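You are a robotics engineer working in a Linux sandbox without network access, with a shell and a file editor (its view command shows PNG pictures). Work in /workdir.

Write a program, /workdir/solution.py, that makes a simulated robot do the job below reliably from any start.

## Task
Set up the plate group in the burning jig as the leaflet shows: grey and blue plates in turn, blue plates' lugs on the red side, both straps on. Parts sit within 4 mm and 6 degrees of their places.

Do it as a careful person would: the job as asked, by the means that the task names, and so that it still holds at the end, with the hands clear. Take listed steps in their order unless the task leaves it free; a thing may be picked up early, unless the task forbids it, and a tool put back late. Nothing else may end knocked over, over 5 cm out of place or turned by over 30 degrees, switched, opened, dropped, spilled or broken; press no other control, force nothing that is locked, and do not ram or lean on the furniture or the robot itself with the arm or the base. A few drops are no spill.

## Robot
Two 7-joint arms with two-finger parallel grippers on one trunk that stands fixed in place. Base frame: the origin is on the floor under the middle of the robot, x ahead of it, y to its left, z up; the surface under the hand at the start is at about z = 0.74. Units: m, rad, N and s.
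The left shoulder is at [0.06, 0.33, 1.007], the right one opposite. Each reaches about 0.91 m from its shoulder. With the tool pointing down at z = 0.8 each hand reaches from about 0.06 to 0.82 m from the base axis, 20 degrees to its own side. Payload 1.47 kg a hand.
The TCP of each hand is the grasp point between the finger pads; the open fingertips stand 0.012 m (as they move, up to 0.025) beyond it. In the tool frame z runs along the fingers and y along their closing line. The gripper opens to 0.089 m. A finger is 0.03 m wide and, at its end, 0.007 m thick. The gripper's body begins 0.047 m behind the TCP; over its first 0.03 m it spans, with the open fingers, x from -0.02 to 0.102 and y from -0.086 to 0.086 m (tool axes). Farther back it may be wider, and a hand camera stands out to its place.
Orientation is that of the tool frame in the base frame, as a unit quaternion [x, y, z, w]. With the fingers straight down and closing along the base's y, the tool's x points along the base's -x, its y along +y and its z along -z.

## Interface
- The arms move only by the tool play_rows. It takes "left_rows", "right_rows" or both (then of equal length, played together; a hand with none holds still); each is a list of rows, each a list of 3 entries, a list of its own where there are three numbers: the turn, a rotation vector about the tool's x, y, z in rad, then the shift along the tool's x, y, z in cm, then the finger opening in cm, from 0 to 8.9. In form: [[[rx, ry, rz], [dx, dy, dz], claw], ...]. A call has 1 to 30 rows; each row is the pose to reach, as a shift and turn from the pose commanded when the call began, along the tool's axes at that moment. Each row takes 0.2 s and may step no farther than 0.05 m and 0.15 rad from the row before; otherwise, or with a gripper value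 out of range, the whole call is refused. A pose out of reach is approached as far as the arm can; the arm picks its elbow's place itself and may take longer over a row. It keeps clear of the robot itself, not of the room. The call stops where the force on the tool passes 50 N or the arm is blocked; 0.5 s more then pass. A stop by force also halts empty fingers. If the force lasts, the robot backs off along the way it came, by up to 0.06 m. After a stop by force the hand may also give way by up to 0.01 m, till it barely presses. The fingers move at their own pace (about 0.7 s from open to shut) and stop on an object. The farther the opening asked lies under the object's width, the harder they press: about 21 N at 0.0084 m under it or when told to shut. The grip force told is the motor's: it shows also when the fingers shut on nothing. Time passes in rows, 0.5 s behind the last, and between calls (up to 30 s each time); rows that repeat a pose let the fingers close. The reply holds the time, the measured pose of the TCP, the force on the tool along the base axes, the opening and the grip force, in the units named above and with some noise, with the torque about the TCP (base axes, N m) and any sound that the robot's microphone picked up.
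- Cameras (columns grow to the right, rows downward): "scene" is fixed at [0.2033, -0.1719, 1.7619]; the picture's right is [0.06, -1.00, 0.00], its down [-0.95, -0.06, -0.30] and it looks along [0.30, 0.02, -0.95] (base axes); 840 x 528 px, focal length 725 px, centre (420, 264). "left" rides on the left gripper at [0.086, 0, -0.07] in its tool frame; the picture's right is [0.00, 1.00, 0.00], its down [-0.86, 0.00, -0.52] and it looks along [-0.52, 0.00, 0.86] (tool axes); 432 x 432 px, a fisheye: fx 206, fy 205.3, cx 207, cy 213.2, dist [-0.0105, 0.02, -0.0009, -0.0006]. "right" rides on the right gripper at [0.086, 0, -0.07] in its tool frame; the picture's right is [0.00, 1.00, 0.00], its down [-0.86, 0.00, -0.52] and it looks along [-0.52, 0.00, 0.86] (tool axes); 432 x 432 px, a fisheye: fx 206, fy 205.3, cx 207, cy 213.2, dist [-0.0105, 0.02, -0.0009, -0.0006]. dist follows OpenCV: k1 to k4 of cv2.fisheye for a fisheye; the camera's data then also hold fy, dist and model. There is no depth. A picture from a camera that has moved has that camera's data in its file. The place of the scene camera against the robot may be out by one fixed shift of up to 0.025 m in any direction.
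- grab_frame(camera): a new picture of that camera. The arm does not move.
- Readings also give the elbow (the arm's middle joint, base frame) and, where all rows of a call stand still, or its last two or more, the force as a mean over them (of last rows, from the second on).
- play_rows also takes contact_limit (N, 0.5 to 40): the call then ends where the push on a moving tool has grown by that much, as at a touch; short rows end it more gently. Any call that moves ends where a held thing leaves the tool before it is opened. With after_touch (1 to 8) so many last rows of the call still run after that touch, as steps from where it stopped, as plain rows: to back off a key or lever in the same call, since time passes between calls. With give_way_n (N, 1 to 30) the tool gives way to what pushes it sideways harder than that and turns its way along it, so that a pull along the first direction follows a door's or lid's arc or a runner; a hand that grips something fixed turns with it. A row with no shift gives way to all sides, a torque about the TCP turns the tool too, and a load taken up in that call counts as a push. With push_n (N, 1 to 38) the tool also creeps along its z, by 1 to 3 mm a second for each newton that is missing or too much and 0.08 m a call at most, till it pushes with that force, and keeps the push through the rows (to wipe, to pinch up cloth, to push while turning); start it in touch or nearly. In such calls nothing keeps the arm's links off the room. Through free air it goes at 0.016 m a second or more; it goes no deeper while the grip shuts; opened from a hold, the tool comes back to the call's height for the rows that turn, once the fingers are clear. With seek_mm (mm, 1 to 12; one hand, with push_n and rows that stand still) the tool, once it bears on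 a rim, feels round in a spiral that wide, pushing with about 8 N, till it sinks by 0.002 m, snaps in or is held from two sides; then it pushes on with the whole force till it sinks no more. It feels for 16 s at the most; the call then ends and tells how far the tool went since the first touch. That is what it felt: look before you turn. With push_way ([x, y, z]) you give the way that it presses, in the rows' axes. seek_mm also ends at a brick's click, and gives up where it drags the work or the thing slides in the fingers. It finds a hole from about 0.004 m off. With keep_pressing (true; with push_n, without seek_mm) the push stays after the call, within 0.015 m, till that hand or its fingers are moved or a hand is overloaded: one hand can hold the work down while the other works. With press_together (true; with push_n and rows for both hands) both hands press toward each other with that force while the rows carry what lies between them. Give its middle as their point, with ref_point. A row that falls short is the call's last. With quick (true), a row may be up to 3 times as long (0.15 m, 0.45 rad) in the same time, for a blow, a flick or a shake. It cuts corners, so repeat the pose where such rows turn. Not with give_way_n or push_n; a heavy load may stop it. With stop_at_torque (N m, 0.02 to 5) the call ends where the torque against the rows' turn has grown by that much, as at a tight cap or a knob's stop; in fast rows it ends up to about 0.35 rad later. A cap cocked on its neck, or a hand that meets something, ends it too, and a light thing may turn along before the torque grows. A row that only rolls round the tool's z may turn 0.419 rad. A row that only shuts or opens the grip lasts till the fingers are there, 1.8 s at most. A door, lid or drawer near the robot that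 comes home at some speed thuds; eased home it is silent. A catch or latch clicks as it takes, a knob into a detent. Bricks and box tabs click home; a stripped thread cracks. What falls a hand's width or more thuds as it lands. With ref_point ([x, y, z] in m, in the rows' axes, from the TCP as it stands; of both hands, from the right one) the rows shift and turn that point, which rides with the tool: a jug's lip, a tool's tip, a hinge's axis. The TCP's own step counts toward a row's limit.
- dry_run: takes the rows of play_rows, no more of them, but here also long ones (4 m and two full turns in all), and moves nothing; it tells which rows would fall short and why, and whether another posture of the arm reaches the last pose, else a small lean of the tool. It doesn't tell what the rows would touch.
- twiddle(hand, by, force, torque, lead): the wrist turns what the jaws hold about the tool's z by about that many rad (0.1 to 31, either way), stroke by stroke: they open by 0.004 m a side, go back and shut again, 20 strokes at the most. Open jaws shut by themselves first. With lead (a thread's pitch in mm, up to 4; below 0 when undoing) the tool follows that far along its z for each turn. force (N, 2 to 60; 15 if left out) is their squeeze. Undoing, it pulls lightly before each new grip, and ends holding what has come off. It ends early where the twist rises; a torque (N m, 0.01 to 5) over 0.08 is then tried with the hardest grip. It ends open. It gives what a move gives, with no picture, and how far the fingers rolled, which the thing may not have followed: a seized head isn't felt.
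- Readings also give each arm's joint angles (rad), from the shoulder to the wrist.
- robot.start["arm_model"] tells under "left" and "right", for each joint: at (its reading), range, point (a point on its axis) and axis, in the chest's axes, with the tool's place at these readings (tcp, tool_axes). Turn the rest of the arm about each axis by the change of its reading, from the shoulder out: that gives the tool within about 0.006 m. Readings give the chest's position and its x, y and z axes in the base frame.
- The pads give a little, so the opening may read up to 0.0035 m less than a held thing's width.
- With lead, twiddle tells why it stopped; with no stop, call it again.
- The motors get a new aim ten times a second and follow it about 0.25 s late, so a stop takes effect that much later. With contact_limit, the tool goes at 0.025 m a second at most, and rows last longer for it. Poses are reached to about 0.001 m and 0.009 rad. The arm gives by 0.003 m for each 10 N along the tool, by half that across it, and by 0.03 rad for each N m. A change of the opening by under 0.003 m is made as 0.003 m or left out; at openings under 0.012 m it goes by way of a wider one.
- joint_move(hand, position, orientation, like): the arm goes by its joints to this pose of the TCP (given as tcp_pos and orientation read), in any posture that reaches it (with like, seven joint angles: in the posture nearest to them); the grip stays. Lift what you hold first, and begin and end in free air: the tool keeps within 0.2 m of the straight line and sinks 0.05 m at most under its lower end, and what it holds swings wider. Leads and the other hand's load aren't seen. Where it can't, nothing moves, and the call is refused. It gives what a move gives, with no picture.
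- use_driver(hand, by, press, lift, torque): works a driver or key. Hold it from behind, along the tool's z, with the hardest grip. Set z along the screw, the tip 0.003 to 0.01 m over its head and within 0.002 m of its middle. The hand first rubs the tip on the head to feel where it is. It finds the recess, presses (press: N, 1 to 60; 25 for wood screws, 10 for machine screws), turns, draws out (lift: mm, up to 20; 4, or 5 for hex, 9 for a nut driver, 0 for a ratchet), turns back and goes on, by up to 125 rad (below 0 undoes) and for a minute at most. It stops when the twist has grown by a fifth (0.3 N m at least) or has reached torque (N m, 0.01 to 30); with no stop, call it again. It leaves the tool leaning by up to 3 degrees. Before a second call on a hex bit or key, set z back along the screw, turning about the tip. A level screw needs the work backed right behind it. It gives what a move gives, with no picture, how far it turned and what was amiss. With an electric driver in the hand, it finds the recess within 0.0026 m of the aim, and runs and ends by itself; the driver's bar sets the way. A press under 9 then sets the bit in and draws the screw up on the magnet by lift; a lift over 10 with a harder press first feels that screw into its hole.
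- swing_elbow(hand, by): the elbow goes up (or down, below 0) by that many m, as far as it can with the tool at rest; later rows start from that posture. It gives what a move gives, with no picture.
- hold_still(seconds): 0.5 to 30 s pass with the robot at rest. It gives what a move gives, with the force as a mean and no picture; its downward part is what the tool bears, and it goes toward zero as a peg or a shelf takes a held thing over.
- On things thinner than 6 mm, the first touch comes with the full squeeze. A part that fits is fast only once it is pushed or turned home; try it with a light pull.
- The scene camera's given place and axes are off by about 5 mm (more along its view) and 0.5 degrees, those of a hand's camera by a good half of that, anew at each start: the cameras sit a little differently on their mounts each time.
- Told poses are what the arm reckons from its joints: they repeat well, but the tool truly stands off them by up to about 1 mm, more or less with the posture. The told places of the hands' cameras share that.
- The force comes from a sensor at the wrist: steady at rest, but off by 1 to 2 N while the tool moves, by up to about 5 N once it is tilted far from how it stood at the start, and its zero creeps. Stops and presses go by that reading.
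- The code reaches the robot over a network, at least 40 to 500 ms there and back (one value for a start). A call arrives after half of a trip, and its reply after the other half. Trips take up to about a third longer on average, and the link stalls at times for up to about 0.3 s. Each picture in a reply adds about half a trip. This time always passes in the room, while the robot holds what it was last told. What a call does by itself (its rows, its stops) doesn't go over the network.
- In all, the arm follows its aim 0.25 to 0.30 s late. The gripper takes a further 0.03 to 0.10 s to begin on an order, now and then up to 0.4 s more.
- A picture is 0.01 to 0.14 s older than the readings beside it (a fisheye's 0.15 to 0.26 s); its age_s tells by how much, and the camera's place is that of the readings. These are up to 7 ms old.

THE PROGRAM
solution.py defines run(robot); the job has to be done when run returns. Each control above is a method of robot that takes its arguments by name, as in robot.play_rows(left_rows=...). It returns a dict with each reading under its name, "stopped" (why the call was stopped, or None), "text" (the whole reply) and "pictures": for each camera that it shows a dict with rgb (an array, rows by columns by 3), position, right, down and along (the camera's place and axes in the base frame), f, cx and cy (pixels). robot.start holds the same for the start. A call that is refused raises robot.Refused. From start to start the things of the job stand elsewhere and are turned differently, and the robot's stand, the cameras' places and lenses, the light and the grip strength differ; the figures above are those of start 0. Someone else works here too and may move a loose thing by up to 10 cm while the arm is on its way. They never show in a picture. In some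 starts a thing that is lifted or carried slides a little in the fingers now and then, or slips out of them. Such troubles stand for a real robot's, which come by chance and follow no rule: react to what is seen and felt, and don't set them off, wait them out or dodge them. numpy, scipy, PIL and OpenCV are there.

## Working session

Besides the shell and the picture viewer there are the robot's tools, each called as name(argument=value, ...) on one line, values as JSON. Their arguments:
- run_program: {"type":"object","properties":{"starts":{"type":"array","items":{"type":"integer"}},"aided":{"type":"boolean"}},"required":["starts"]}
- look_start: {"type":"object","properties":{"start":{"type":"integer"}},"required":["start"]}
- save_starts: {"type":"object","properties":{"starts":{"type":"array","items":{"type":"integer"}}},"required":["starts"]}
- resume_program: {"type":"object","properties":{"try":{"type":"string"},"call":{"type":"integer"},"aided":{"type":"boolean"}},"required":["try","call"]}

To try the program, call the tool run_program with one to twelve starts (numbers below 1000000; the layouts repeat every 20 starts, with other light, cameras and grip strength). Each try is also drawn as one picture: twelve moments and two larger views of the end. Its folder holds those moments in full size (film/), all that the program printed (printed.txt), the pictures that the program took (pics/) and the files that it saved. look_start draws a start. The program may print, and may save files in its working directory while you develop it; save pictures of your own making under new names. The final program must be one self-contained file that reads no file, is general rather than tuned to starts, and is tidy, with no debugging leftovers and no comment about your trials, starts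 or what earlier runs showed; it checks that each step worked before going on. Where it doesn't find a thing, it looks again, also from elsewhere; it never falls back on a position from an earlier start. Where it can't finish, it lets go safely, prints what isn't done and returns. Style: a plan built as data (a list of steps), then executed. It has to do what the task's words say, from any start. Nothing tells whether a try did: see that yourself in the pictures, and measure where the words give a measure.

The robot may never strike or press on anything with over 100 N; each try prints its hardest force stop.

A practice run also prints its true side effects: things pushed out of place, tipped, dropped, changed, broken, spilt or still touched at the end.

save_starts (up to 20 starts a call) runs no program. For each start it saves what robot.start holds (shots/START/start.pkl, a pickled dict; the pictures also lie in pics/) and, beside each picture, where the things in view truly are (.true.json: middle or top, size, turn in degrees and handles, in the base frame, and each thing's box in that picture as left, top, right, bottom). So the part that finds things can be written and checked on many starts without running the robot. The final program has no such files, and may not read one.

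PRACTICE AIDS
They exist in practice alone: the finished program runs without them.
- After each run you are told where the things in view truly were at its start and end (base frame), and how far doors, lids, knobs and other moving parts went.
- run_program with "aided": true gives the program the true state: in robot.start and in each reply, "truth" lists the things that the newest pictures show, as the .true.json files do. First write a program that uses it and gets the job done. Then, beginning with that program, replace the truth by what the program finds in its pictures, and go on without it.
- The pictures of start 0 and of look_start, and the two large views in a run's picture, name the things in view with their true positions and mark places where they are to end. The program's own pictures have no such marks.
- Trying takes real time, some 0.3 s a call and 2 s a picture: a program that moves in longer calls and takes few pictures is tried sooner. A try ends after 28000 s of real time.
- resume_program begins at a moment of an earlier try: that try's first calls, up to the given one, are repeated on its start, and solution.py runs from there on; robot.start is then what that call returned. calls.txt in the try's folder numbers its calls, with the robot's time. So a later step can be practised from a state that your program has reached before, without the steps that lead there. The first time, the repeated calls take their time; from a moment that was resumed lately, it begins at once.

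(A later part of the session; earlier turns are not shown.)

```bash
cd /workdir && cat src/30_vision.py
```

```text
# ---------------------------------------------------------------- seeing

BLURS = (0.8, 1.8, 4.0)


@dataclass(frozen=True)
class Lens:
    """A fisheye lens as OpenCV models it."""
    size: tuple
    focal: tuple
    centre: tuple
    dist: tuple

    def _stretch(self, angle):
        square = angle * angle
        k = self.dist
        return 1 + square * (k[0] + square * (k[1] + square * (k[2] + square * k[3])))

    def pixels(self, points):
        radius = np.maximum(np.hypot(points[..., 0], points[..., 1]), 1e-9)
        angle = np.arctan2(radius, points[..., 2])
        scale = angle * self._stretch(np.minimum(angle, 1.4)) / radius
        return np.stack([self.centre[i] + self.focal[i] * scale * points[..., i] for i in (0, 1)], -1)

    @lru_cache(maxsize=None)
    def rays(self):
        """The unit ray of each pixel, row by row."""
        rows, columns = np.indices(self.size).reshape(2, -1)
        plane = (np.stack([columns, rows], 1) - self.centre) / self.focal
        angle = bent = norm(plane, axis=1, keepdims=True)
        for _ in range(8):
            angle = bent / self._stretch(angle)
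        return np.hstack([unit(plane) * np.sin(angle), np.cos(angle)])


def camera_pose(picture):
    axes = np.array([picture["right"], picture["down"], picture["along"]]).T
    return twist(np.r_[picture["position"], Rotation.from_matrix(axes).as_rotvec()])


class View:
    """One picture of a hand camera, with the pose and the opening that the hand had."""

    def __init__(self, picture, tool, mount, opening):
        self.rgb = np.ascontiguousarray(picture["rgb"], np.float32)
        self.lens = Lens(self.rgb.shape[:2], (picture["f"], picture["fy"]),
                         (picture["cx"] - 0.5, picture["cy"] - 0.5), tuple(picture["dist"]))
        self.tool, self.mount = tool, mount
        self.usable = self._usable_pixels(opening)
        self.edge_fields = [self._edge_field(blur) for blur in BLURS]
        self.known, self.depth, self.colours, self.alike = [], None, None, None

    @property
    def camera(self):
        return self.tool @ self.mount

    def _usable_pixels(self, opening):
        rays = self.lens.rays()
        own = grown(hand_boxes(opening)[:7], 1.5 * MM)
        free = np.isinf(ray_entry(self.mount[:3, 3], rays @ self.mount[:3, :3].T, own).min(1))
        free = (free & (rays[:, 2] > np.cos(62 * DEG))).reshape(self.lens.size)
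        free[:3], free[-3:], free[:, :3], free[:, -3:] = False, False, False, False
        return free.ravel()

    def _edge_field(self, blur):
        """At each pixel the edge's normal at twice its angle, of length 0 (none) to 1 (clear)."""
        image = cv2.GaussianBlur(np.sqrt(self.rgb + 10), (0, 0), blur)
        gx, gy = (cv2.Sobel(image, cv2.CV_32F, *order, scale=blur / 8) for order in ((1, 0), (0, 1)))
        xx, xy, yy = (gx * gx).sum(2), (gx * gy).sum(2), (gy * gy).sum(2)
        return np.stack([xx - yy, 2 * xy]).reshape(2, -1) / (xx + yy + 0.06).ravel()

    def expect(self, known):
        """Note what the known bodies hide, and which colours they do not account for."""
        camera = self.camera
        rays = self.lens.rays() @ camera[:3, :3].T
        depth = np.where(self.usable, np.inf, 0)
        material = np.full(len(rays), ANY)
        for body in known:
            box = hull(body.shape.boxes)[0]
            way = apply(body.pose, box.mean(0)) - camera[:3, 3]
            tangent = way @ way - norm(box[1] - box[0]) ** 2 / 4
            near = np.flatnonzero(self.usable & (rays @ way > (np.sqrt(tangent) if tangent > 0 else -1)))
            entry = ray_entry(apply(inv(body.pose), camera[:3, 3]), rays[near] @ body.pose[:3, :3], body.shape.boxes)
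            front = entry.min(1) < depth[near]
            depth[near[front]] = entry[front].min(1)
            material[near[front]] = body.shape.materials[entry[front].argmin(1)]
        ground = camera[:3, 3] + rays * ((TABLE - camera[2, 3]) / np.minimum(rays[:, 2:], -1e-6))
        bare = np.isinf(depth) & (ground[:, :2] > BENCH[0]).all(1) & (ground[:, :2] < BENCH[1]).all(1)
        tints = self.tints()
        tints -= commonest(tints[bare if bare.sum() > 2000 else self.usable])
        colours = np.array([likeness(tints, ranges) for ranges in LOOKS.values()] + [np.where(np.isinf(depth), -1, 0)])
        unexplained = np.maximum(-colours[material, np.arange(len(rays))], 0)
        self.alike = colours > -0.5
        self.colours = np.minimum(colours, unexplained).astype(np.float32)
        self.known, self.depth = list(known), depth.astype(np.float32)
        return self

    def tints(self):
        red, green, blue = cv2.GaussianBlur(self.rgb, (0, 0), 1.0).reshape(-1, 3).T + 3
        return np.log(np.stack([red / green, blue / green, red + green + blue], 1))

    def index(self, pixels):
        rows, columns = self.lens.size
        return (np.clip(pixels[..., 1] + 0.5, 0, rows - 1).astype(np.int32) * columns
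                + np.clip(pixels[..., 0] + 0.5, 0, columns - 1).astype(np.int32))

    def colour_at(self, points, material):
        """How well the colour seen at the points suits an unknown thing of that material; 0 where hidden."""
        points = apply(inv(self.camera), points)
        index = self.index(self.lens.pixels(points))
        return self.colours[material, index] * (norm(points, axis=1) < self.depth[index])

    def shows(self, shape, pose, points):
        """Which of the shape's points are hidden neither by itself nor by anything known."""
        places = apply(pose, points)
        seen = self.usable[self.index(self.lens.pixels(apply(inv(self.camera), places)))]
        for frame, boxes in [(pose, shape.boxes)] + [(body.pose, body.shape.boxes) for body in self.known]:
            eye = apply(inv(frame), self.camera[:3, 3])
            seen &= ray_entry(eye, apply(inv(frame), places) - eye, grown(boxes, -0.2 * MM)).min(1) > 1
        return seen

    def nearest_edges(self, pixels, normals, reach):
        """Offsets along the normals to the likeliest edge within reach, and its contrast."""
        steps = np.arange(-reach - 1.5, reach + 1.51, 0.5)
        lines = pixels[:, None] + steps[:, None] * normals[:, None]
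        beside = (normals[:, ::-1] * (1, -1))[:, None]
        profile = sum(cv2.remap(self.rgb, (lines + k * beside).astype(np.float32), None, cv2.INTER_CUBIC)
                      for k in (-1.2, 0, 1.2)) / 3
        slope = norm(profile[:, 3:] - profile[:, :-3], axis=2)
        before, here, after = slope[:, :-2], slope[:, 1:-1], slope[:, 2:]
        steps = steps[1:-4] + 0.75
        peaks = here * ((here >= before) & (here >= after))
        best = np.arange(len(pixels)), (np.sqrt(peaks) * np.exp(-(steps / reach) ** 2)).argmax(1)
        bend = np.minimum(before[best] - 2 * here[best] + after[best], -1e-6)
        return steps[best[1]] + np.clip(0.25 * (before[best] - after[best]) / bend, -0.5, 0.5), peaks[best]


def commonest(tints):
    """The tint that most of the pixels share."""
    tints = tints[::7]
    middle = np.median(tints, 0)
    for _ in range(4):
        distance = norm((tints - middle) * (1, 1, 0.15), axis=1)
        middle = np.median(tints[distance <= np.median(distance)], 0)
    return middle


def likeness(tints, ranges):
    """From 1 for tints well inside the ranges to -1 for those well outside."""
    result = np.ones(len(tints), np.float32)
    for values, (low, high), softness in zip(tints.T, ranges, (0.04, 0.06, 0.2)):
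        result = np.minimum(result, np.minimum(values - low, high - values) / softness)
    return np.maximum(result, -1)


def match(shape, poses, views, level):
    """For each pose, how well the shape's colours and its edges agree with the views."""
    if len(poses) > 500:
        return np.hstack([match(shape, part, views, level) for part in np.array_split(poses, len(poses) // 250)])
    colour, outline = np.zeros((2, len(poses)))
    for view in views:
        local = (inv(view.camera) @ poses).astype(np.float32)
        axes, origin = local[:, :3, :3].transpose(0, 2, 1), local[:, None, :3, 3]
        eye = -(axes @ local[:, :3, 3:])[..., 0]

        def project(points):
            points = points.astype(np.float32) @ axes + origin
            return view.lens.pixels(points), np.sqrt(np.einsum("...i,...i", points, points))

        def height_over(points, normals):
            return eye @ normals.T - (points * normals).sum(1)

        pixels, distance = project(shape.spots)
        index = view.index(pixels)
        facing = np.maximum(height_over(shape.spots, shape.spot_normals) / distance, 0)
        facing *= distance < view.depth[index] + 2 * MM
        colour += (view.colours[shape.spot_materials, index] * facing) @ shape.spot_weights
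        if level is not None:
            pixels, distance = project(shape.edges)
            index = view.index(pixels)
            dx, dy = np.moveaxis(project(shape.edges + MM * shape.edge_ways)[0] - pixels, -1, 0)
            cos, sin = (field[index] for field in view.edge_fields[level])
            along = (cos * (dy * dy - dx * dx) - sin * 2 * dx * dy) / (dx * dx + dy * dy + 1e-6)
            facing = np.maximum(*(height_over(shape.edges, normals) for normals in shape.edge_normals)) > 0
            facing &= distance < view.depth[index] + 2 * MM
            outline += np.average((np.maximum(along, 0) ** 2 - 0.2) * facing, 1, shape.edge_weights)
    return np.array([colour, outline]) / len(views)


def varied(shape, poses, count):
    """The first so many of the poses, but where there is a choice only a third from any patch of the table."""
    counters = defaultdict(itertools.count)
    ranks = [next(counters[x, y]) for x, y in (poses[:, :2] @ np.r_[shape.middle, 1] // 0.08).tolist()]
    return poses[np.argsort(np.greater_equal(ranks, count / 3), kind="stable")[:count]]


def search(shape, poses, views, leeway, levels=(2, 2, 1, 1, 0, 0), keep=12, pivot=None):
    """Climb from the best of the poses by ever smaller random steps; the results, best first."""
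    random = np.random.default_rng(0)
    pivot = shift(*shape.middle) if pivot is None else pivot
    for level, count in ((None, 100 * keep), (levels[0], keep)):
        if len(poses) > count:
            poses = varied(shape, poses[np.argsort(-match(shape, poses, views, level).sum(0))], count)
    tries = 10 * np.count_nonzero(leeway)
    for level, size in zip(levels, np.geomspace(1, 0.12, len(levels))):
        steps = random.normal(size=(len(poses), tries, 6)) * leeway * size
        steps *= random.random(steps.shape) < 0.7
        steps[:, 0] = 0
        trials = poses[:, None] @ about(pivot, twist(steps))
        scores = match(shape, trials.reshape(-1, 4, 4), views, level).sum(0).reshape(-1, tries)
        poses = trials[np.arange(len(poses)), scores.argmax(1)]
    return poses[np.argsort(-scores.max(1))]


def sight_edges(shape, pose, view, reach):
    """Which edge points of the shape are seen, their normals in the picture and the edges found there."""
    seen = view.shows(shape, pose, shape.edges)
    points, local = shape.edges[seen], inv(view.camera) @ pose
    pixels = view.lens.pixels(apply(local, points))
    normals = unit(view.lens.pixels(apply(local, points + MM * shape.edge_ways[seen])) - pixels)[:, ::-1] * (1, -1)
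    offsets, contrast = view.nearest_edges(pixels, normals, reach) if seen.any() else np.zeros((2, 0))
    return seen, normals, offsets, contrast


def refine(shape, pose, views, leeway, reaches=(3, 2, 1.5, 1.5), pivot=None, mount_leeway=spread()):
    """Fit the pose to the edges by robust least squares; with mount_leeway, the views' mount too."""
    pivot = shift(*shape.middle) if pivot is None else pivot
    scale = np.r_[leeway, mount_leeway]
    basis = np.diag(scale)[scale > 0]
    state, mount = np.zeros(len(basis)), views[0].mount

    def unpack(values):
        change = values @ basis
        return pose @ about(pivot, twist(change[:6])), mount @ twist(change[6:])

    for reach in reaches:
        variants = [unpack(values) for values in [state, *(state + 0.01 * np.eye(len(state)))]]
        system, target = np.eye(len(state)), -state
        for view in views:
            seen, normals, offsets, contrast = sight_edges(shape, variants[0][0], view, reach)
            moved = np.array([(view.lens.pixels(apply(inv(view.tool @ m) @ p, shape.edges[seen])) * normals).sum(1)
                              for p, m in variants])
            slopes = (moved[1:] - moved[0]) / 0.01
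            weights = np.clip((contrast - 6) / 15, 0, 1) / (1 + (3 * offsets / reach) ** 2)
            system += (slopes * weights) @ slopes.T
            target += (slopes * weights) @ offsets
        state += np.linalg.solve(system, target)
        for view in views:
            view.mount = unpack(state)[1]
    return unpack(state)[0]


def support(shape, pose, views):
    """The shares of the shape's visible edges and of its visible faces that the views bear out."""
    edges, faces, telling = np.array([[0, 4 * len(views)], [0, 0.002], [0.001, 0.002]])
    for view in views:
        seen, _, offsets, contrast = sight_edges(shape, pose, view, 1.5)
        edges += shape.edge_weights[seen] @ ((np.abs(offsets) < 1) & (contrast > 9)), shape.edge_weights[seen].sum()
        facing = (unit(apply(inv(pose), view.camera[:3, 3]) - shape.spots) * shape.spot_normals).sum(1)
        alike = view.alike[shape.spot_materials, view.index(view.lens.pixels(apply(inv(view.camera) @ pose, shape.spots)))]
        weights = np.maximum(facing, 0) * np.maximum(shape.spot_weights, 0) * view.shows(shape, pose, shape.spots)
        faces += weights @ alike, weights.sum()
        telling += weights @ (alike & shape.telling_spots), weights @ shape.telling_spots
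    return np.array([np.divide(*edges), min(np.divide(*faces), np.divide(*telling) + 0.3)])


def merit(shape, pose, views):
    return match(shape, pose[None], views, 0).sum() + support(shape, pose, views) @ (1, 0.3)


def calibrate(shape, pose, views):
    """Fit the camera's mount to views of an upright thing from several sides; the thing's pose."""
    seen = [search(shape, np.tile(pose, (6, 1, 1)), [view], spread(4, 4, 3, 0, 0, 1))[0] for view in views]
    slopes = np.vstack([np.hstack([np.eye(3), -view.tool[:3, :3]]) for view in views] + [10 * np.eye(6)[2]])
    places = np.r_[np.ravel([found[:3, 3] for found in seen]), 10 * TABLE]
    solution = np.linalg.lstsq(slopes, places, rcond=None)[0]
    for view in views:
        view.mount = shift(*solution[3:]) @ view.mount
    return refine(shape, placed(seen[0], *solution[:2], TABLE), views, spread(3, 3, 0.15, 0, 0, 2),
                  reaches=(3, 2, 2, 1.5, 1.5), mount_leeway=spread(3, 3, 3, 0.3, 0.3, 0.3))
```

```bash
cd /workdir && cat src/40_arm.py
```

```text
# ---------------------------------------------------------------- moving

OPEN = 0.089
UPPER_ARM, FOREARM, WRIST_BACK = 0.298, 0.351, 0.247
MOST_ELBOW_BACK = 0.13  # there is little room behind the robot
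MOST_ROLL = 2.62
ROWS_PER_CALL = 30


def tool_pose(position, yaw, lean=(0, 0, 0)):
    """Fingers down with the camera standing off toward yaw, then leant by a rotation vector."""
    return twist(np.r_[position, lean]) @ turn(Z, yaw) @ turn(X, np.pi)


def yaw_and_lean(pose):
    lean = unit(np.cross(-Z, pose[:3, 2])) * lean_of(pose)
    return heading(Rotation.from_rotvec(-lean).apply(pose[:3, 0])), lean


class Arm:
    """One arm with its gripper and camera. It moves clear of the known bodies."""

    def __init__(self, robot, side, bodies):
        self.robot, self.side, self.bodies = robot, side, bodies
        self.sign = 1 if side == "left" else -1
        self.shoulder = np.array([0.06, self.sign * 0.33, 1.007])
        self._read(robot.start)
        self.opening, self.shut_to = self.gap, None
        self.told_mount = self.mount = inv(self.pose) @ camera_pose(robot.start["pictures"][side])
        self.load, self.in_hand = None, None

    def _read(self, reply):
        rotation = Rotation.from_quat(reply[self.side + "_orientation"])
        self.pose = twist(np.r_[reply[self.side + "_tcp_pos"], rotation.as_rotvec()])
        self.gap = reply[self.side + "_finger_gap"]
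        self.force = np.array(reply[self.side + "_contact_force"])
        self.elbow = reply[self.side + "_elbow"] - self.shoulder
        self.roll = self.sign * reply[self.side + "_joint angles"][6]

    def obstacles(self, *ignored):
        return [body for body in self.bodies if body.pose is not None and body not in (self.load, *ignored)]

    def bearing(self, points):
        return heading(points - self.shoulder)

    def _wrist(self, poses):
        return poses[..., :3, 3] - WRIST_BACK * poses[..., :3, 2]

    def reaches(self, poses):
        """Whether the wrist is within the arm's length, the elbow not far back and the last joint in range."""
        arm, along = self._wrist(poses) - self.shoulder, poses[..., :3, 2]
        outward = unit(arm - along * (arm * along).sum(-1, keepdims=True))
        arm = arm - 0.076 * outward
        length = norm(arm, axis=-1)
        bend = np.arccos(np.clip((UPPER_ARM ** 2 + length ** 2 - FOREARM ** 2) / (2 * UPPER_ARM * length), -1, 1))
        elbow_back = -UPPER_ARM * np.cos(np.arcsin(arm[..., 2] / length) + bend)
        return ((0.16 < length) & (length < 0.635) & (elbow_back < MOST_ELBOW_BACK) & (np.abs(heading(arm)) < 75 * DEG)
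                & ((poses[..., :3, 0] * outward).sum(-1) > np.cos(MOST_ROLL)))

    def keep_elbow_up(self):
        """The elbow creeps sideways from move to move, toward whatever stands beside the robot."""
        outward = self.sign * self.elbow @ unit(np.cross(Z, self._wrist(self.pose) - self.shoulder))
        if not -0.11 < outward < 0.04:
            with suppress(self.robot.Refused):
                self._read(self.robot.swing_elbow(hand=self.side, by=0.3))

    def room(self, poses, opening=None, ignored=()):
        """For each pose, the distance of the hand and its load from the table and the bodies."""
        boxes, others = hand_boxes(self.gap if opening is None else opening), self.obstacles(*ignored)
        gaps = [lowest(poses, boxes), clearance(poses, boxes, others)]
        if self.load and self.load not in ignored:
            carried, boxes = poses @ self.in_hand, self.load.shape.boxes
            gaps += [lowest(carried, boxes), clearance(carried, boxes, others)]
        return np.min(gaps, 0)

    def path(self, waypoints, step):
        """Poses a row apart through the waypoints, turning the way that the last joint allows."""
        def state(pose, roll):
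            yaw, lean = yaw_and_lean(pose)
            middle = self.bearing(self._wrist(pose)) + roll
            return np.r_[pose[:3, 3], middle + wrap(yaw - middle), lean]

        states = [state(self.pose, self.roll)]
        for waypoint in waypoints:
            first, last = states[-1], state(waypoint, 0)
            count = max(norm((last - first)[:3]) / step, (abs(last[3] - first[3]) + norm((last - first)[4:])) / 0.14)
            states += list(np.linspace(first, last, int(count) + 2)[1:])
        return np.array([tool_pose(values[:3], values[3], values[4:]) for values in states[1:]])

    def _rows(self, poses):
        rows, rotation = [], np.zeros(3)
        claw = self.opening if self.shut_to is None else self.shut_to
        for pose in poses:
            travel, short = np.split(untwist(inv(self.pose) @ pose), 2)
            rotation = min(short, short - 2 * np.pi * unit(short), key=lambda vector: norm(vector - rotation))
            rows.append([rotation.tolist(), (100 * travel).tolist(), min(100 * claw, 8.9)])
        return rows

    def can_follow(self, poses):
        rows = self._rows(poses[::-1][::len(poses) // ROWS_PER_CALL + 1][::-1])
        return "fall short" not in self.robot.dry_run(**{self.side + "_rows": rows})["text"]

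    def play(self, poses, **options):
        """Run through the poses; False where the robot stopped short."""
        for part in np.array_split(poses, -(-len(poses) // ROWS_PER_CALL)):
            reply = self.robot.play_rows(**{self.side + "_rows": self._rows(part)}, **options)
            self._read(reply)
            if self.load:
                load = self.load
                load.pose = self.pose @ self.in_hand
                if self.gap < 1.5 * MM or "left the tool" in (reply["stopped"] or ""):
                    self.load = None
                    raise Trouble(f"the {load.name} slipped out of the fingers")
            if reply["stopped"] or norm(self.pose[:3, 3] - part[-1][:3, 3]) > 8 * MM:
                return False
        return True

    def move(self, *waypoints, step=0.035):
        """Go straight through the waypoints and come to rest."""
        if not self.play(self.path([*waypoints, waypoints[-1]], step)):
            raise Trouble(f"the {self.side} hand was stopped on its way")

    def feel(self, *waypoints, limit, step=4 * MM):
        """Go slowly through the waypoints; True where a touch of that many newtons ended it."""
        return not self.play(self.path(waypoints, step), contact_limit=limit)

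    def squeeze(self, to=0.0):
        self.shut_to = to
        self.play(self.pose[None])

    def release(self, back=0.045):
        self.load = None
        self.squeeze(None)
        self.move(self.pose @ shift(z=-back), step=0.015)

    def route(self, goal, via):
        """The lowest of some simple routes to the goal that keeps clear of everything, or None."""
        ends = np.array([self.pose, goal])
        opening = self.gap if self.load else max(self.gap, self.opening)
        margin = min(15 * MM, self.room(ends, opening).min() - MM)
        routes = [[*via, goal]]
        for rise, back in itertools.product(np.arange(0, 0.3, 0.03), (0, 0.1)):
            over = [placed(end, z=ends[:, 2, 3].max() + rise) for end in ends]
            detour = [shift(x=-back) @ pose for pose in over] if back else []
            routes.append([over[0], *detour, over[1], goal])
        clear = (route for route in routes if self.room(self.path(route, 0.01), opening).min() >= margin)
        return next((route for route in itertools.islice(clear, 3) if self.can_follow(self.path(route, 0.05))), None)

    def try_go(self, goal, via=()):
        self.keep_elbow_up()
        route = self.route(goal, via)
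        if route:
            self.move(*route)
        return bool(route)

    def go(self, goal, via=()):
        if not self.try_go(goal, via):
            raise Trouble(f"the {self.side} hand has no clear way")

    def look(self):
        picture = self.robot.grab_frame(camera=self.side)["pictures"][self.side]
        tool = placed(camera_pose(picture) @ inv(self.told_mount), *self.pose[:3, 3])
        return View(picture, tool, self.mount, self.gap)

    def viewpoints(self, point, distance, roll, leans):
        """Reachable, clear poses with the camera aimed at the point, the most upright first."""
        bearing = self.bearing(point)
        aim = self.mount[:3, :3] @ unit(np.array([0, -0.1, 1]))
        outward = np.array([np.sin(bearing), -np.cos(bearing), 0])
        poses = np.array([tool_pose(point, bearing + roll * DEG, outward * lean * DEG)
                          @ shift(*(-self.mount[:3, 3] - aim * (distance + more)))
                          for more in (0, 0.04, 0.08, 0.14) for lean in leans])
        return poses[self.reaches(poses) & (self.room(poses, OPEN) > 0.025)]

    def look_round(self, point, distance, rolls, leans=(0, 12, 24, 36, 48)):
        """Pictures of the point with the wrist at each of the rolls (degrees) that can be had."""
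        self.opening = OPEN
        if abs(rolls[-1] * DEG - self.roll) < abs(rolls[0] * DEG - self.roll):
            rolls = rolls[::-1]
        return [self.look() for roll in rolls
                if any(self.try_go(pose) for pose in self.viewpoints(point, distance, roll, leans)[:3])]
```

```bash
cd /workdir && cat src/50_parts.py
```

```text
# ---------------------------------------------------------------- parts and grips

HALF_TURN = turn(Z, np.pi)
SLOT_PIVOT = shift(z=16 * MM)  # a plate leans in its slot about this height
PLAY = 14 * MM  # how much wider than a part the fingers open
EASE = 2.5 * MM  # an opening this much under a lug's width lets it turn in the grip


@dataclass(frozen=True, eq=False)
class Kind:
    """A kind of part. Its handle is the box by which it is set in: the lug or the post."""
    name: str
    shape: Shape
    handle: int
    is_plate: bool

    @property
    def handle_pose(self):
        return shift(*self.shape.boxes[self.handle].mean(0))


GREY = Kind("grey plate", GREY_PLATE, -2, True)
BLUE = Kind("blue plate", BLUE_PLATE, -2, True)
RED = Kind("red strap", RED_STRAP, 1, False)
BLACK = Kind("black strap", BLACK_STRAP, 1, False)


@dataclass(eq=False)
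class Part(Body):
    kind: Kind = None
    goal: np.ndarray = None  # in the jig's frame
    sure: bool = False  # seen at its pose since it was last handled


@dataclass(frozen=True, eq=False)
class Grips:
    """Tool poses in a part's frame that take it across one width, with a cost for the poorer ones."""
    width: float
    by_handle: bool
    holds: np.ndarray
    costs: np.ndarray


def plate_goal(slot):
    """Slots count from the left, seen from the red wall. Every other plate has its lug on the red side."""
    return shift(0, (36 - 9 * slot) * MM, 10 * MM) @ turn(Z, np.pi * slot)


def strap_goal(kind):
    return shift((-35 if kind is RED else 35) * MM, 0, 138 * MM) @ turn(Z, np.pi / 2)


def holds_round(frames, width, leans, offsets, depths):
    """Tool poses that come down the frames' z and close along their y, varied in degrees and mm."""
    return np.array([frame @ turn(X, np.pi) for frame in frames])[:, None] @ np.array([
        leant @ shift(offset * MM, 0, depth * MM - fingertip(width))
        for leant in twist(np.outer(leans, [0, 0, 0, 0, DEG, 0])) for offset in offsets for depth in depths])


def under_pads(box, holds):
    """Points that fill the box, and for each hold which of them lie between the pads."""
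    points = np.random.default_rng(0).uniform(*box, (300, 3))
    x, _, z = (inv(holds)[:, :3] @ np.c_[points, np.ones(300)].T).transpose(1, 0, 2)
    return points, (np.abs(x) < 15 * MM) & (z < fingertip(0))


@lru_cache(maxsize=None)
def handle_grips(kind):
    if kind.is_plate:
        width, yaws, offsets, depths = 22 * MM, (-90, 90), range(-16, 17, 2), range(-1, 10)
    else:
        width, yaws, offsets, depths = 16 * MM, range(0, 360, 30), (-8, -4, 0, 4, 8), range(0, 13, 2)
    frames = [kind.handle_pose @ turn(Z, yaw * DEG) for yaw in yaws]
    holds = holds_round(frames, width, range(-130, 131, 10), offsets, depths).reshape(-1, 4, 4)
    cover = under_pads(kind.shape.boxes[kind.handle], holds)[1].mean(1)
    gap = np.minimum(*(box_gaps(holds, hand_boxes(opening), kind.shape.boxes[:kind.handle]) for opening in (width, width + PLAY)))
    off_middle = np.abs(inv(holds)[:, 0] @ kind.handle_pose[:, 3])
    costs = -2 * np.sqrt(cover) + 0.4 * lean_of(holds) + 10 * off_middle + 0.2 * np.abs(holds[:, 1, 1]) + tightness(gap)
    usable = (cover > 0.25) & (gap > 0.6 * MM)
    return Grips(width, True, holds[usable], costs[usable])


@lru_cache(maxsize=None)
def rim_grips(kind):
    """Grips on the broad box, good only for getting a part out of a corner."""
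    middle, size = kind.shape.middle, np.ptp(kind.shape.boxes[0], axis=0)
    result = []
    for across in np.eye(3)[size < 0.03]:
        width, (a, b) = size @ across, np.eye(3)[across == 0]
        frames = [twist(np.r_[middle + out * np.maximum(size / 2 - 0.012, 0) + along * share * size,
                              Rotation.from_matrix(np.c_[np.cross(across, out), across, out]).as_rotvec()])
                  for out, along in ((a, b), (-a, b), (b, a), (-b, a)) for share in (-0.36, -0.18, 0, 0.18, 0.36)]
        holds = holds_round(frames, width, range(-45, 46, 15), [0], (0, 4, 8, 12)).reshape(-1, 4, 4)
        tips = holds[:, :3] @ [0, 0, fingertip(width), 1]
        usable = box_gaps(holds, hand_boxes(width + 2 * MM), kind.shape.boxes) > 0.5 * MM
        result.append(Grips(width, False, holds[usable], 1 + 15 * norm(tips - middle, axis=1)[usable]))
    return result


def straight_holds(holds):
    """The holds from straight above that the holds on a lug turn into when the plate is stood up."""
    return np.array([tool_pose([35 * MM, 0, 115 * MM + fingertip(0)], yaw * DEG) for yaw in (-90, 90)])[(holds[..., 0, 1] > 0) * 1]


def tightness(gaps):
    """0 for gaps of 4 mm and more, rising to 1 for none."""
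    return np.clip(1 - gaps / (4 * MM), 0, 1) ** 2


def table_grid(low, high, step, yaws):
    return twist([[x, y, TABLE, 0, 0, yaw * DEG] for x in np.arange(low[0], high[0], step)
                  for y in np.arange(low[1], high[1], step) for yaw in yaws])


def level_pivot(body):
    """A pivot in the body's middle that has the table's axes."""
    return inv(body.pose) @ shift(*body.middle)


def slot_stances(pose, most):
    """The poses that a plate takes as it leans to and fro in a slot, by up to so many degrees."""
    return pose @ about(SLOT_PIVOT, twist(np.outer(range(-most, most + 1, 2), [0, 0, 0, DEG, 0, 0])))


def resting_guesses(shape, views, point, count=30000):
    """Random poses, many of them square to the table, round spots where the views show the shape's colour."""
    random = np.random.default_rng(0)
    spots = np.r_[point[:2], TABLE] + random.uniform((-0.25, -0.25, 0), (0.25, 0.25, 0.17), (10 * count, 3))
    votes = sum(view.colour_at(spots, shape.materials[0]) for view in views)
    spots = spots[np.argsort(-votes)[:int(1.5e5 * np.prod(np.sort(np.ptp(shape.boxes[0], axis=0))[1:]))]]
    square = Rotation.from_rotvec(np.outer(random.uniform(0, np.pi, count), Z)) * Rotation.create_group("O")[np.arange(count) % 24]
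    rotations = np.vstack([square.as_rotvec(), Rotation.random(count, random).as_rotvec()])
    poses = twist(np.c_[random.normal(random.choice(spots, 2 * count), 0.008), rotations]) @ shift(*-shape.middle)
    heights = lowest(poses, shape.boxes[:1])
    poses[:, 2, 3] -= np.where(random.random(2 * count) < 0.3, heights, np.minimum(heights, 0))
    return poses


def resting_gaps(poses, shape, bodies):
    """How far the shape is from the table and the bodies; below 0 where its broad box pierces them."""
    gaps = [lowest(poses, shape.boxes)]
    for body in bodies:
        solid = body.shape.boxes[:1] if isinstance(body, Part) else body.shape.boxes[body.shape.materials != ANY]
        local = inv(body.pose) @ poses
        gaps += [box_gaps(local, shape.boxes[:1], solid), box_gaps(local, shape.boxes, body.shape.boxes).clip(0)]
    return np.min(gaps, 0)


def look_alikes(kind):
    """Turns of a part that leave its broad box nearly as it was."""
    if kind.is_plate:
        turns = [turn(Y, quarter * np.pi / 2) @ turn(Z, half * np.pi) for quarter in range(4) for half in range(2)]
    else:
        turns = [turn(X, eighth * np.pi / 4) for eighth in range(8)]
    return about(shift(*kind.shape.middle), np.array(turns))
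```

```bash
cd /workdir && sed -n 1,420p src/60_job.py
```

```text
# ---------------------------------------------------------------- the job

STATIONS = [np.array([x, y, TABLE]) for x, y in
            [(0.52, -0.2), (0.55, -0.55), (0.55, 0.15), (0.36, -0.2), (0.7, 0.1), (0.7, -0.5), (0.45, 0.32), (0.45, -0.66)]]
LANE = -0.21  # in the jig's frame: the strip of bare table before the red wall
MOST_LEAN = 25 * DEG  # of the hand against a part that it sets in
ATTEMPTS = 10


class Job:
    def __init__(self, robot):
        self.bodies = []
        self.right, self.left = (Arm(robot, side, self.bodies) for side in ("right", "left"))
        self.arm = self.right
        self.overviews, self.stations = [], list(STATIONS)
        self.jig, self.leaflet, self.slots = None, None, []

    @property
    def parts(self):
        return [body for body in self.bodies if isinstance(body, Part)]

    def park(self, arm):
        place = np.array([0.34, 0.5 * arm.sign, 1.1])
        arm.go(tool_pose(place, arm.bearing(place) + np.clip(arm.roll, -2, 2)))

    def use(self, arm):
        if arm is not self.arm:
            self.park(self.arm)
            self.arm = arm
        return arm

    def clear_the_view(self):
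        for arm in (self.left, self.right):
            arm.move(placed(arm.pose, z=max(arm.pose[2, 3], 1.05)))
        self.park(self.left)

    # ------------------------------------------------------------ finding things

    def look_round(self, point, distance, rolls, **options):
        near = norm((point - self.right.shoulder)[:2]) < 0.85
        return self.use(self.right if near else self.left).look_round(point, distance, rolls, **options)

    def prepare(self, views, body):
        """Get the views ready for finding the body among the others."""
        others = [other for other in self.bodies if other.pose is not None and other is not body]
        return [view.expect(others) for view in views]

    def candidates(self, body, guesses, views, leeway, levels, pivot=None, count=4):
        """Poses near the guesses that suit the prepared views, other than those of known parts."""
        guesses = np.reshape(guesses, (-1, 4, 4))
        guesses = np.tile(guesses, (max(1, 3 * count // len(guesses)), 1, 1))
        poses = search(body.shape, guesses, views, leeway, levels, 3 * count, pivot)
        if isinstance(body, Part):
            poses = poses[resting_gaps(poses, body.shape, views[0].known) > -4 * MM]
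        return [refine(body.shape, pose, views, leeway, pivot=pivot) for pose in varied(body.shape, poses, count)]

    def fit(self, body, guesses, views, leeway, pivot=None, levels=(1, 1, 0, 0), least=(0.55, 0.6)):
        """The body's pose near one of the guesses, or None where the views do not bear it out."""
        poses = self.candidates(body, guesses, self.prepare(views, body), leeway, levels, pivot) if views else []
        best = max(poses, key=lambda pose: merit(body.shape, pose, views), default=None)  #DEV
        print("   fit", body.name, fmt(best), best is not None and support(body.shape, best, views), len(views), truth(body, best))  #DEV
        poses = [pose for pose in poses if np.all(support(body.shape, pose, views) > least)]
        return max(poses, key=lambda pose: merit(body.shape, pose, views), default=None)

    def find_standing(self, body, step, yaws, stance=np.eye(4), least=(0.55, 0.6)):
        """Look over the table, from ever more places, for a body that stands on it; True if it is found."""
        guesses = table_grid(BENCH[0], BENCH[1] + (0.1, 0), step * MM, yaws) @ stance
        leeway = spread(step / 2, step / 2, 0.3, 0, 0, max(4, (yaws[1] - yaws[0]) / 3))
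        views = self.overviews
        while True:
            body.pose = self.fit(body, guesses, views, leeway, inv(stance), (2, 2, 1, 1, 0, 0)[2 * (step < 15):], least)
            if body.pose is not None or not self.stations:
                return body.pose is not None
            views = self.look_round(self.stations.pop(0), 0.4, (-75, 0, 75), leans=(24, 36, 48))
            self.overviews += views

    def find_fixture(self, name, shape, yaws, **options):
        body = Body(name, shape)
        if not self.find_standing(body, 20, yaws, **options):
            raise Trouble(f"the {name} is nowhere to be seen")
        self.bodies.append(body)
        return body

    def find_jig(self):
        self.jig = self.find_fixture("jig", JIG, range(0, 360, 20), least=(0.4, 0.6))

    def find_leaflet(self):
        self.leaflet = self.find_fixture("leaflet", LEAFLET, range(-60, 61, 6), stance=turn(Y, -LEAFLET_SLOPE), least=(0.3, 0.7))

    def measure_jig(self):
        """See the jig from all round: that gives its pose and the camera's true place on the hand."""
        views = []
        for roll, x, y, lean in [(120, 0, 0, 0), (60, 0, 0.06, 0), (0, 0.02, 0, 30),
                                 (0, -0.04, -0.06, 0), (-90, 0, 0.05, 0), (-100, 0, -0.02, 0)]:
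            views += self.look_round(self.jig.pose[:3, 3] + (x, y, 0.06), 0.235, [roll], leans=(lean, lean + 12))
        if len(views) < 4:
            raise Trouble("the jig cannot be seen from all round")
        self.jig.pose = calibrate(JIG, self.jig.pose, self.prepare(views, self.jig))
        print("   jig", fmt(self.jig.pose), untwist(inv(self.right.mount) @ views[0].mount) * 1e3, support(JIG, self.jig.pose, views))  #DEV
        if min(support(JIG, self.jig.pose, views)) < 0.6:
            raise Trouble("the views of the jig do not agree")
        for view in self.overviews:
            view.mount = views[0].mount if view.mount is self.right.mount else view.mount
        self.right.mount = views[0].mount
        self.bodies.append(Body("edge of the table", OFF_TABLE, self.jig.pose))
        self.slots += [self.jig.pose @ plate_goal(slot) for slot in range(9)]

    def find_plates(self, kind, count):
        face = MATERIALS[kind.shape.materials[0]]
        filled = Shape(rack_parts(count)[:1] + [(face, -50, 50, y - 2.5, y + 2.5, 32, 118) for y in row_of(count, 36)], 14 * MM)
        rack = self.find_fixture(kind.name + " rack", filled, range(-90, 90, 15), least=(0.4, 0.6))
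        rack.shape = Shape(rack_parts(count), 14 * MM)
        seats = [shift(0, y * MM, 8 * MM) for y in row_of(count, 36)]
        plates = [Part(kind.name, kind.shape, rack.pose @ seat, kind) for seat in seats]
        self.bodies += plates
        views = self.look_round(rack.middle + 0.07 * Z, 0.25, (-75, 0, 75))
        self.overviews += views
        closer = self.fit(rack, rack.pose, views, spread(3, 3, 0, 0, 0, 1.5))
        rack.pose = rack.pose if closer is None else closer
        for plate, seat in 2 * list(zip(plates, seats)):
            poses = [self.fit(plate, slot_stances(rack.pose @ seat @ side, 2), views, spread(1, 0.3, 0, 0.7, 0, 0.2), SLOT_PIVOT, (1, 0))
                     for side in (np.eye(4), HALF_TURN)]
            poses = [pose for pose in poses if pose is not None]
            plate.pose = max(poses, key=lambda pose: merit(kind.shape, pose, views), default=plate.pose)
            plate.sure = bool(poses)
        self.slots += [rack.pose @ seat for seat in seats]

    def find_strap(self, kind):
        strap = Part(kind.name, kind.shape, kind=kind)
        self.bodies.append(strap)
        if not self.find_standing(strap, 12, range(0, 180, 20)):
            self.seek(strap)

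    def best_resting(self, part, guesses, views, leeway, levels):
        """The pose near the guesses that suits the views best and rests on something, or None."""
        def worth(pose):
            gap = resting_gaps(pose[None], part.shape, views[0].known)[0]
            return merit(part.shape, pose, views) - 10 * max(abs(gap) - 2 * MM, 0)

        return max(self.candidates(part, guesses, views, leeway, levels, count=10), key=worth, default=None)

    def examine(self, part):
        """Look closely at where the part is taken to be; True where it is found there."""
        views = self.prepare(self.look_round(part.middle, 0.23 if part.kind.is_plate else 0.19, (-110, 0, 110)), part)
        pose, part.sure = part.pose, False
        for leeway, levels in ((spread(6, 6, 6, 6, 6, 6), (2, 1, 1, 1, 0, 0)), (spread(4, 4, 4, 3, 3, 3), (1, 1, 0, 0))):
            pose = self.best_resting(part, [pose, pose, *pose @ look_alikes(part.kind)], views, leeway, levels) if views else None
            if pose is None:
                return False
        print("   examine", part.name, fmt(pose), support(part.shape, pose, views), len(views), truth(part, pose))  #DEV
        if min(support(part.shape, pose, views)) > 0.62:
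            part.pose, part.sure = pose, True
        return part.sure

    def seek(self, part):
        """Find a part however it has come to lie, beginning where it was last known to be."""
        last = STATIONS[0] if part.pose is None else np.r_[part.middle[:2], TABLE + 0.04]
        known = [slot @ side for slot in self.slots for side in (np.eye(4), HALF_TURN)] + [part.pose] * (part.pose is not None)
        for station in [last, *sorted(STATIONS, key=lambda point: norm(point - last))]:
            part.pose = None
            views = self.prepare(self.look_round(station, 0.3, (-110, 0, 110)), part)
            if views:
                guesses = np.concatenate([known, resting_guesses(part.shape, views, station)])
                part.pose = self.best_resting(part, guesses, views, spread(10, 10, 10, 12, 12, 12), (2, 2, 2, 1, 1, 1, 0, 0))
                print("   seek", part.name, fmt(part.pose), part.pose is not None and support(part.shape, part.pose, views), truth(part, part.pose))  #DEV
            if part.pose is not None and min(support(part.shape, part.pose, views)) > 0.3 and self.examine(part):
                return
        part.pose = None
        raise Trouble(f"the {part.name} is nowhere to be seen")

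    # ------------------------------------------------------------ choosing grips

    def goals(self, part):
        """The poses in which the part is in place: a strap fits either way round."""
        goal = self.jig.pose @ part.goal
        return [goal] if part.kind.is_plate else [goal, goal @ HALF_TURN]

    def in_place(self, part):
        errors = [untwist(about(shift(*-part.shape.middle), inv(goal) @ part.pose)) for goal in self.goals(part)]
        return any(norm(error[:3]) < 3.2 * MM and norm(error[3:]) < 4.5 * DEG for error in errors)

    def goal_costs(self, part, holds):
        """For each goal (rows) and hold (columns), how awkward the hand would be; from 2 on, too awkward."""
        width, costs = handle_grips(part.kind).width, []
        for goal in self.goals(part):
            tools = goal @ holds
            highest = shift(z=0.015 * part.kind.is_plate) @ tools
            blocked = ~self.right.reaches(tools) | (self.right.room(highest, width + PLAY, [part]) < 0) | (lean_of(holds) > MOST_LEAN)
            camera_side = tools[:, :3, 0] @ self.jig.pose[:3, 1]
            costs.append(0.5 * tightness(self.right.room(tools, width, [part])) + 0.25 * (1 + camera_side) * part.kind.is_plate + 2 * blocked)
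        return np.array(costs)

    def rated_holds(self, arm, part, grips):
        """Those of the grips that the arm can take where the part lies, as (cost, grips, hold)."""
        tools = part.pose @ grips.holds
        boxes = hand_boxes(grips.width + PLAY)
        usable = (lean_of(tools) < 55 * DEG) & arm.reaches(tools) & arm.reaches(shift(z=0.05) @ tools) & (lowest(tools, boxes) > -MM)
        holds, costs, tools = grips.holds[usable], grips.costs[usable], tools[usable]
        room = np.minimum(*(clearance(tools @ shift(z=back), boxes, arm.obstacles(part)) for back in (0, -0.02)))
        costs = costs + 0.8 * lean_of(tools) + tightness(room) + 0.5 * tightness(clearance(tools, boxes, [self.leaflet]) / 8)
        holds, costs = holds[room > 0.5 * MM], costs[room > 0.5 * MM]
        if arm is self.right and grips.by_handle:
            stood_up = (lean_of(holds) > MOST_LEAN) & part.kind.is_plate
            final = np.where(stood_up[:, None, None], straight_holds(holds), holds)
            costs += np.minimum(self.goal_costs(part, final).min(0), 1) + 0.5 * stood_up
        return [(cost, grips, hold) for cost, hold in zip(costs, holds)]

    def approach(self, part):
        """Bring a hand over the part, the right one if it can; the grips and the hold that it is lined up for."""
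        for arm in (self.right, self.left):
            if norm((part.middle - arm.shoulder)[:2]) > (0.74 if arm is self.right else 0.8):
                continue
            choices = [choice for grips in (handle_grips(part.kind), *rim_grips(part.kind)) for choice in self.rated_holds(arm, part, grips)]
            for _ in range(6):
                if choices:
                    _, grips, hold = min(choices, key=lambda choice: choice[0])
                    self.use(arm).opening = grips.width + PLAY
                    if arm.try_go(part.pose @ hold @ shift(z=-0.045)):
                        return grips, hold
                    choices = [choice for choice in choices if np.abs(choice[2] - hold)[:3, :3].max() > 0.1]
        raise Trouble(f"neither hand can get at the {part.name}")

    # ------------------------------------------------------------ handling parts

    def take(self, part):
        """Close the fingers on the part; True where they have it by its handle."""
        part.sure = False
        grips, hold = self.approach(part)
        arm = self.arm
        if part.kind.is_plate and tilt(part.pose) < 5 * DEG:
            pose = self.fit(part, slot_stances(part.pose, 4), [arm.look()], spread(0.5, 0.2, 0.1, 0.5, 0.1, 0.2), SLOT_PIVOT)
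        else:
            pose = self.fit(part, part.pose, [arm.look()], spread(1.5, 1.5, 0.2, 0.2, 0.2, 1), level_pivot(part))
        if pose is None:
            raise Trouble(f"the {part.name} is not where it was")
        part.pose, tool = pose, pose @ hold
        print("   take", arm.side, grips.width, "hold", fmt(hold), "lean", round(lean_of(tool) / DEG))  #DEV
        on_table = lowest(tool, hand_boxes(arm.opening)) < 2 * MM
        if arm.feel(tool @ shift(z=-0.03), tool @ shift(z=-4 * MM * on_table), limit=5):
            raise Trouble(f"the fingers met something on their way to the {part.name}")
        if on_table and arm.feel(tool @ shift(z=3 * MM), limit=4, step=MM):
            print("   table at", round(lowest(arm.pose, hand_boxes(arm.opening)) * 1e3, 1), arm.force)  #DEV
            arm.move(shift(z=1.5 * MM) @ arm.pose)
        arm.squeeze()
        print("   gap", arm.gap, arm.force)  #DEV
        if abs(arm.gap - grips.width) > 3.5 * MM:
            raise Trouble(f"the fingers missed the {part.name}")
        arm.load, arm.in_hand = part, inv(hold)
        return grips.by_handle

    def lift_clear(self):
        """Draw the hand and its load out, by the freest way, till they are clear of everything."""
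        arm = self.arm
        ways = [Z, *(way for way in np.vstack([arm.load.pose[:3, :3].T, -arm.load.pose[:3, :3].T]) if way[2] > 0.1),
                *(unit(Z + way) for way in (X, -X, Y, -Y))]
        paths = [twist(np.outer(np.arange(0.005, 0.2, 0.005), np.r_[way, 0, 0, 0])) @ arm.pose for way in ways]
        rooms = [arm.room(path) for path in paths]
        best = np.argmax([np.minimum(room, 0).sum() + min(room.max(), 18 * MM) for room in rooms])
        if arm.feel(paths[best][np.argmax(np.minimum(rooms[best], 18 * MM))], limit=20):
            raise Trouble(f"the {arm.load.name} is caught")

    def measure_load(self):
        """See how the load lies in the fingers now; the view."""
        arm, part = self.arm, self.arm.load
        view, pivot = arm.look(), part.kind.handle_pose
        slid = np.array([shift(z=-slide * MM) @ view.tool @ arm.in_hand for slide in (0, 3, 6, 9)])
        turned = slid[:, None] @ about(pivot, twist(np.outer(np.arange(-90, 91, 3) * DEG, np.r_[0, 0, 0, arm.in_hand[1, :3]])))
        leeway = spread(0.5, 1.5, 2, 2, 1.5, 0.7) if part.kind.is_plate else spread(1.5, 1.5, 2, 3, 2, 3)
        for guesses, least in ((slid, 0.7), (turned, 0.55)):
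            pose = self.fit(part, guesses, [view], leeway, pivot, (2, 1, 1, 0, 0), least)
            if pose is not None:
                print("   in hand", fmt(inv(view.tool @ arm.in_hand) @ pose))  #DEV
                part.pose, arm.in_hand = pose, inv(view.tool) @ pose
                return view
        raise Trouble(f"the {part.name} cannot be made out in the fingers")

    def swing_up(self, pose):
        """The tool's poses that swing the held plate from the pose, on its lower edge, to upright."""
        arm, kind = self.arm, self.arm.load.kind
        hold = inv(arm.in_hand)
        points, held = under_pads(kind.shape.boxes[kind.handle], hold[None])
        pivot = shift(*np.average(points, 0, held[0] + 1e-3))
        upright = placed(turn(Z, heading(pose[:3, 0])), *pose[:3, 3])
        shares = np.linspace(0, 1, 25)[1:, None]
        plates = pose @ twist(shares * untwist(inv(pose) @ upright))
        plates[:, 2, 3] -= lowest(plates, kind.shape.boxes)
        holds = about(pivot, twist(shares * untwist(straight_holds(hold) @ inv(hold)) * [0, 0, 0, 1, 1, 1])) @ hold
        holds[:, 2, 3] -= shares[:, 0] ** 2 * np.clip(holds[-1, 2, 3] - straight_holds(hold)[2, 3], 2 * MM, 6 * MM)
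        return plates, holds

    def can_swing_up(self):
        arm, part = self.arm, self.arm.load
        edge = apply(part.pose, [0.05 * X, -0.05 * X])
        plates, holds = self.swing_up(part.pose)
        room = clearance(np.concatenate([[arm.pose], plates @ holds]), hand_boxes(arm.gap), arm.obstacles())
        return (edge[:, 2].max() < TABLE + 6 * MM and room.min() >= min(room[0], 4 * MM) and arm.reaches(plates @ holds).all()
                and clearance(plates[4:], part.shape.boxes, arm.obstacles()).min() > 3 * MM and arm.can_follow(plates @ holds))

    def stand_up(self):
        """Stand the held plate up on its lower edge, with the grip eased so that the lug turns in it."""
        arm, part = self.arm, self.arm.load
        if not self.can_swing_up():
            self.lift_clear()
            self.measure_load()
            self.touch_down(lambda poses: np.abs(tilt(poses) - 60 * DEG) + 5 * np.abs(poses[:, 2, 0]))
        plates, holds = self.swing_up(part.pose)
        arm.squeeze(arm.gap - EASE)
        print("   eased", arm.gap, arm.force)  #DEV
        done = arm.play(plates @ holds)
        print("   swung", arm.gap, arm.force, truth(part, plates[-1]))  #DEV
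        arm.in_hand = inv(holds[-1])
        arm.squeeze()
        if not done:
            raise Trouble(f"the {part.name} does not swing up")
        self.lift_clear()
        self.measure_load()

    def free_spot(self):
        spots = np.array([self.jig.pose @ shift(LANE, y) for y in np.arange(-0.3, 0.4, 0.03)])
        free = clearance(spots, boxes_mm([(-80, 80, -150, 150, 0, 100)]), self.arm.obstacles())
        wanted = 0 if self.arm is self.left else self.jig.pose[1, 3]
        return spots[np.argmin(np.abs(spots[:, 1, 3] - wanted) - 20 * np.minimum(free, 0)), :3, 3]

    def touch_down(self, cost):
        """Lower the load onto a free spot of the table, turned so that the cost of its pose is least."""
        arm, shape, spot = self.arm, self.arm.load.shape, self.free_spot()
        tools = np.array([tool_pose(spot, yaw * DEG) @ turn(axis, lean * DEG) for yaw in range(0, 360, 30)
                          for axis in (X, Y, unit(X + Y), unit(X - Y)) for lean in range(-60, 61, 10)])
        tools[:, :2, 3] += spot[:2] - (tools @ arm.in_hand)[:, :2] @ np.r_[shape.middle, 1]
        tools[:, 2, 3] -= lowest(tools @ arm.in_hand, shape.boxes)
        boxes = hand_boxes(arm.opening)
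        high = np.maximum(MM - lowest(tools, boxes), 0)
        tools[:, 2, 3] += high
        across = np.abs((tools @ arm.in_hand)[:, :3, 0] @ self.jig.pose[:3, 1])
        costs = cost(tools @ arm.in_hand) + 0.3 * lean_of(tools) + 30 * high + 0.2 * across + 0.05 * norm(tools[:, :3, 0] - arm.pose[:3, 0], axis=1)
        usable = arm.reaches(tools) & arm.reaches(shift(z=0.04) @ tools) & (clearance(tools, boxes, arm.obstacles()) > 0.02)
        if not any(arm.try_go(shift(z=0.04) @ tool) for tool in tools[usable][np.argsort(costs[usable])[:8]]):
            raise Trouble(f"the {arm.side} hand has no clear way to the bare table")
        arm.feel(shift(z=-0.043) @ arm.pose, limit=4, step=3 * MM)

    def set_down(self):
        """Leave the load on the bare table: a plate lying flat, a strap standing."""
        self.touch_down(lambda poses: np.arccos(np.abs(poses[:, 2, 1]).clip(0, 1)) if self.arm.load.kind.is_plate else tilt(poses))
        self.arm.release(0.08)

    def over_lane(self, pose, beside):
        """The load's pose moved over the bare table, level with a point along the jig's y."""
        spot = apply(self.jig.pose, [LANE, apply(inv(self.jig.pose), beside)[1], 0])
        shape = self.arm.load.shape
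        return shift(*(spot - apply(pose, shape.middle))[:2], 0.055 - lowest(pose, shape.boxes)) @ pose

    def set_in(self, part):
        """Carry the part low over the bare table to the jig, and lower it into its place."""
        arm = self.arm
        goal = self.goals(part)[self.goal_costs(part, inv(arm.in_hand)[None]).argmin()]
        aside = self.jig.pose[:3, 1] * -15 * MM
        depth, ready = (0.07, shift(*aside[:2], 0.092)) if part.kind.is_plate else (0.008, shift(z=0.03))
        via = [self.over_lane(pose, pose[:3, 3]) @ inv(arm.in_hand) for pose in (part.pose, ready @ goal)]
        arm.go(via[1], via[:1])
        for x, y in [(0, 0), (0, 0), (0, 1.2), (0, -1.2), (1, 0), (-1, 0)]:
            arm.go(ready @ goal @ inv(arm.in_hand))
            view = self.measure_load()
            if self.goal_costs(part, inv(arm.in_hand)[None]).min() >= 2:
                raise Trouble(f"the {part.name} has turned in the fingers")
            jig = refine(JIG, self.jig.pose, self.prepare([view], self.jig), spread(0.3, 0.3), reaches=(2, 1.5, 1.5))
            seated = jig @ shift(x * MM, y * MM) @ inv(self.jig.pose) @ goal @ inv(arm.in_hand)
            arm.move(shift(z=depth + 0.012) @ seated)
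            caught = arm.feel(shift(z=depth + 0.008) @ seated, shift(z=depth - 0.011) @ seated, limit=5, step=2 * MM)
            if part.kind.is_plate and not caught:
                arm.feel(shift(z=-3 * MM) @ seated, limit=8)
            short = (arm.pose - seated)[2, 3]
            print("   short", round(short * 1e3, 1), arm.force, "jig moved", (jig - self.jig.pose)[:2, 3] * 1e3)  #DEV
            if short < max(depth / 4, 3 * MM):
                return
            arm.move(shift(z=depth + 0.015) @ seated, step=0.01)
        raise Trouble(f"the {part.name} does not go into its place")

    def seen_in_place(self, part, views):
        leeway = spread(0.7, 0.2, 0.7, 0.2, 0.3, 0.2) if part.kind.is_plate else spread(1, 1, 1, 1, 1, 1.5)
        pose = self.fit(part, self.goals(part), views, leeway)
        part.pose = part.pose if pose is None else pose
        part.sure = pose is not None and self.in_place(part)
        return part.sure

    def handle(self, part):
        """Take the part and set it in or, where this grip will not do, leave it where a better one can be had."""
        fit_to_set_in = self.take(part) and self.arm is self.right
        arm = self.arm
        for _ in range(3):
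            if fit_to_set_in and part.kind.is_plate and lean_of(inv(arm.in_hand)) > MOST_LEAN:
                self.stand_up()
        self.lift_clear()
        if fit_to_set_in and self.goal_costs(part, inv(arm.in_hand)[None]).min() < 2:
            self.set_in(part)
            arm.release()
            self.seen_in_place(part, [arm.look()])
        else:
            self.set_down()
            self.examine(part)

    def let_go(self):
        """Free the hand, putting its load on the table first where there is a way to."""
        try:
            if self.arm.load:
                self.lift_clear()
                self.set_down()
                return
        except Trouble as trouble:
            print(f"Letting go where the hand is: {trouble}.")
        self.arm.release()

    def settle(self, part):
        """Handle the part till it is seen in its place."""
        for _ in range(ATTEMPTS):
            if not part.sure:
                self.seek(part)
            if self.in_place(part):
                return
            try:
                self.handle(part)
```

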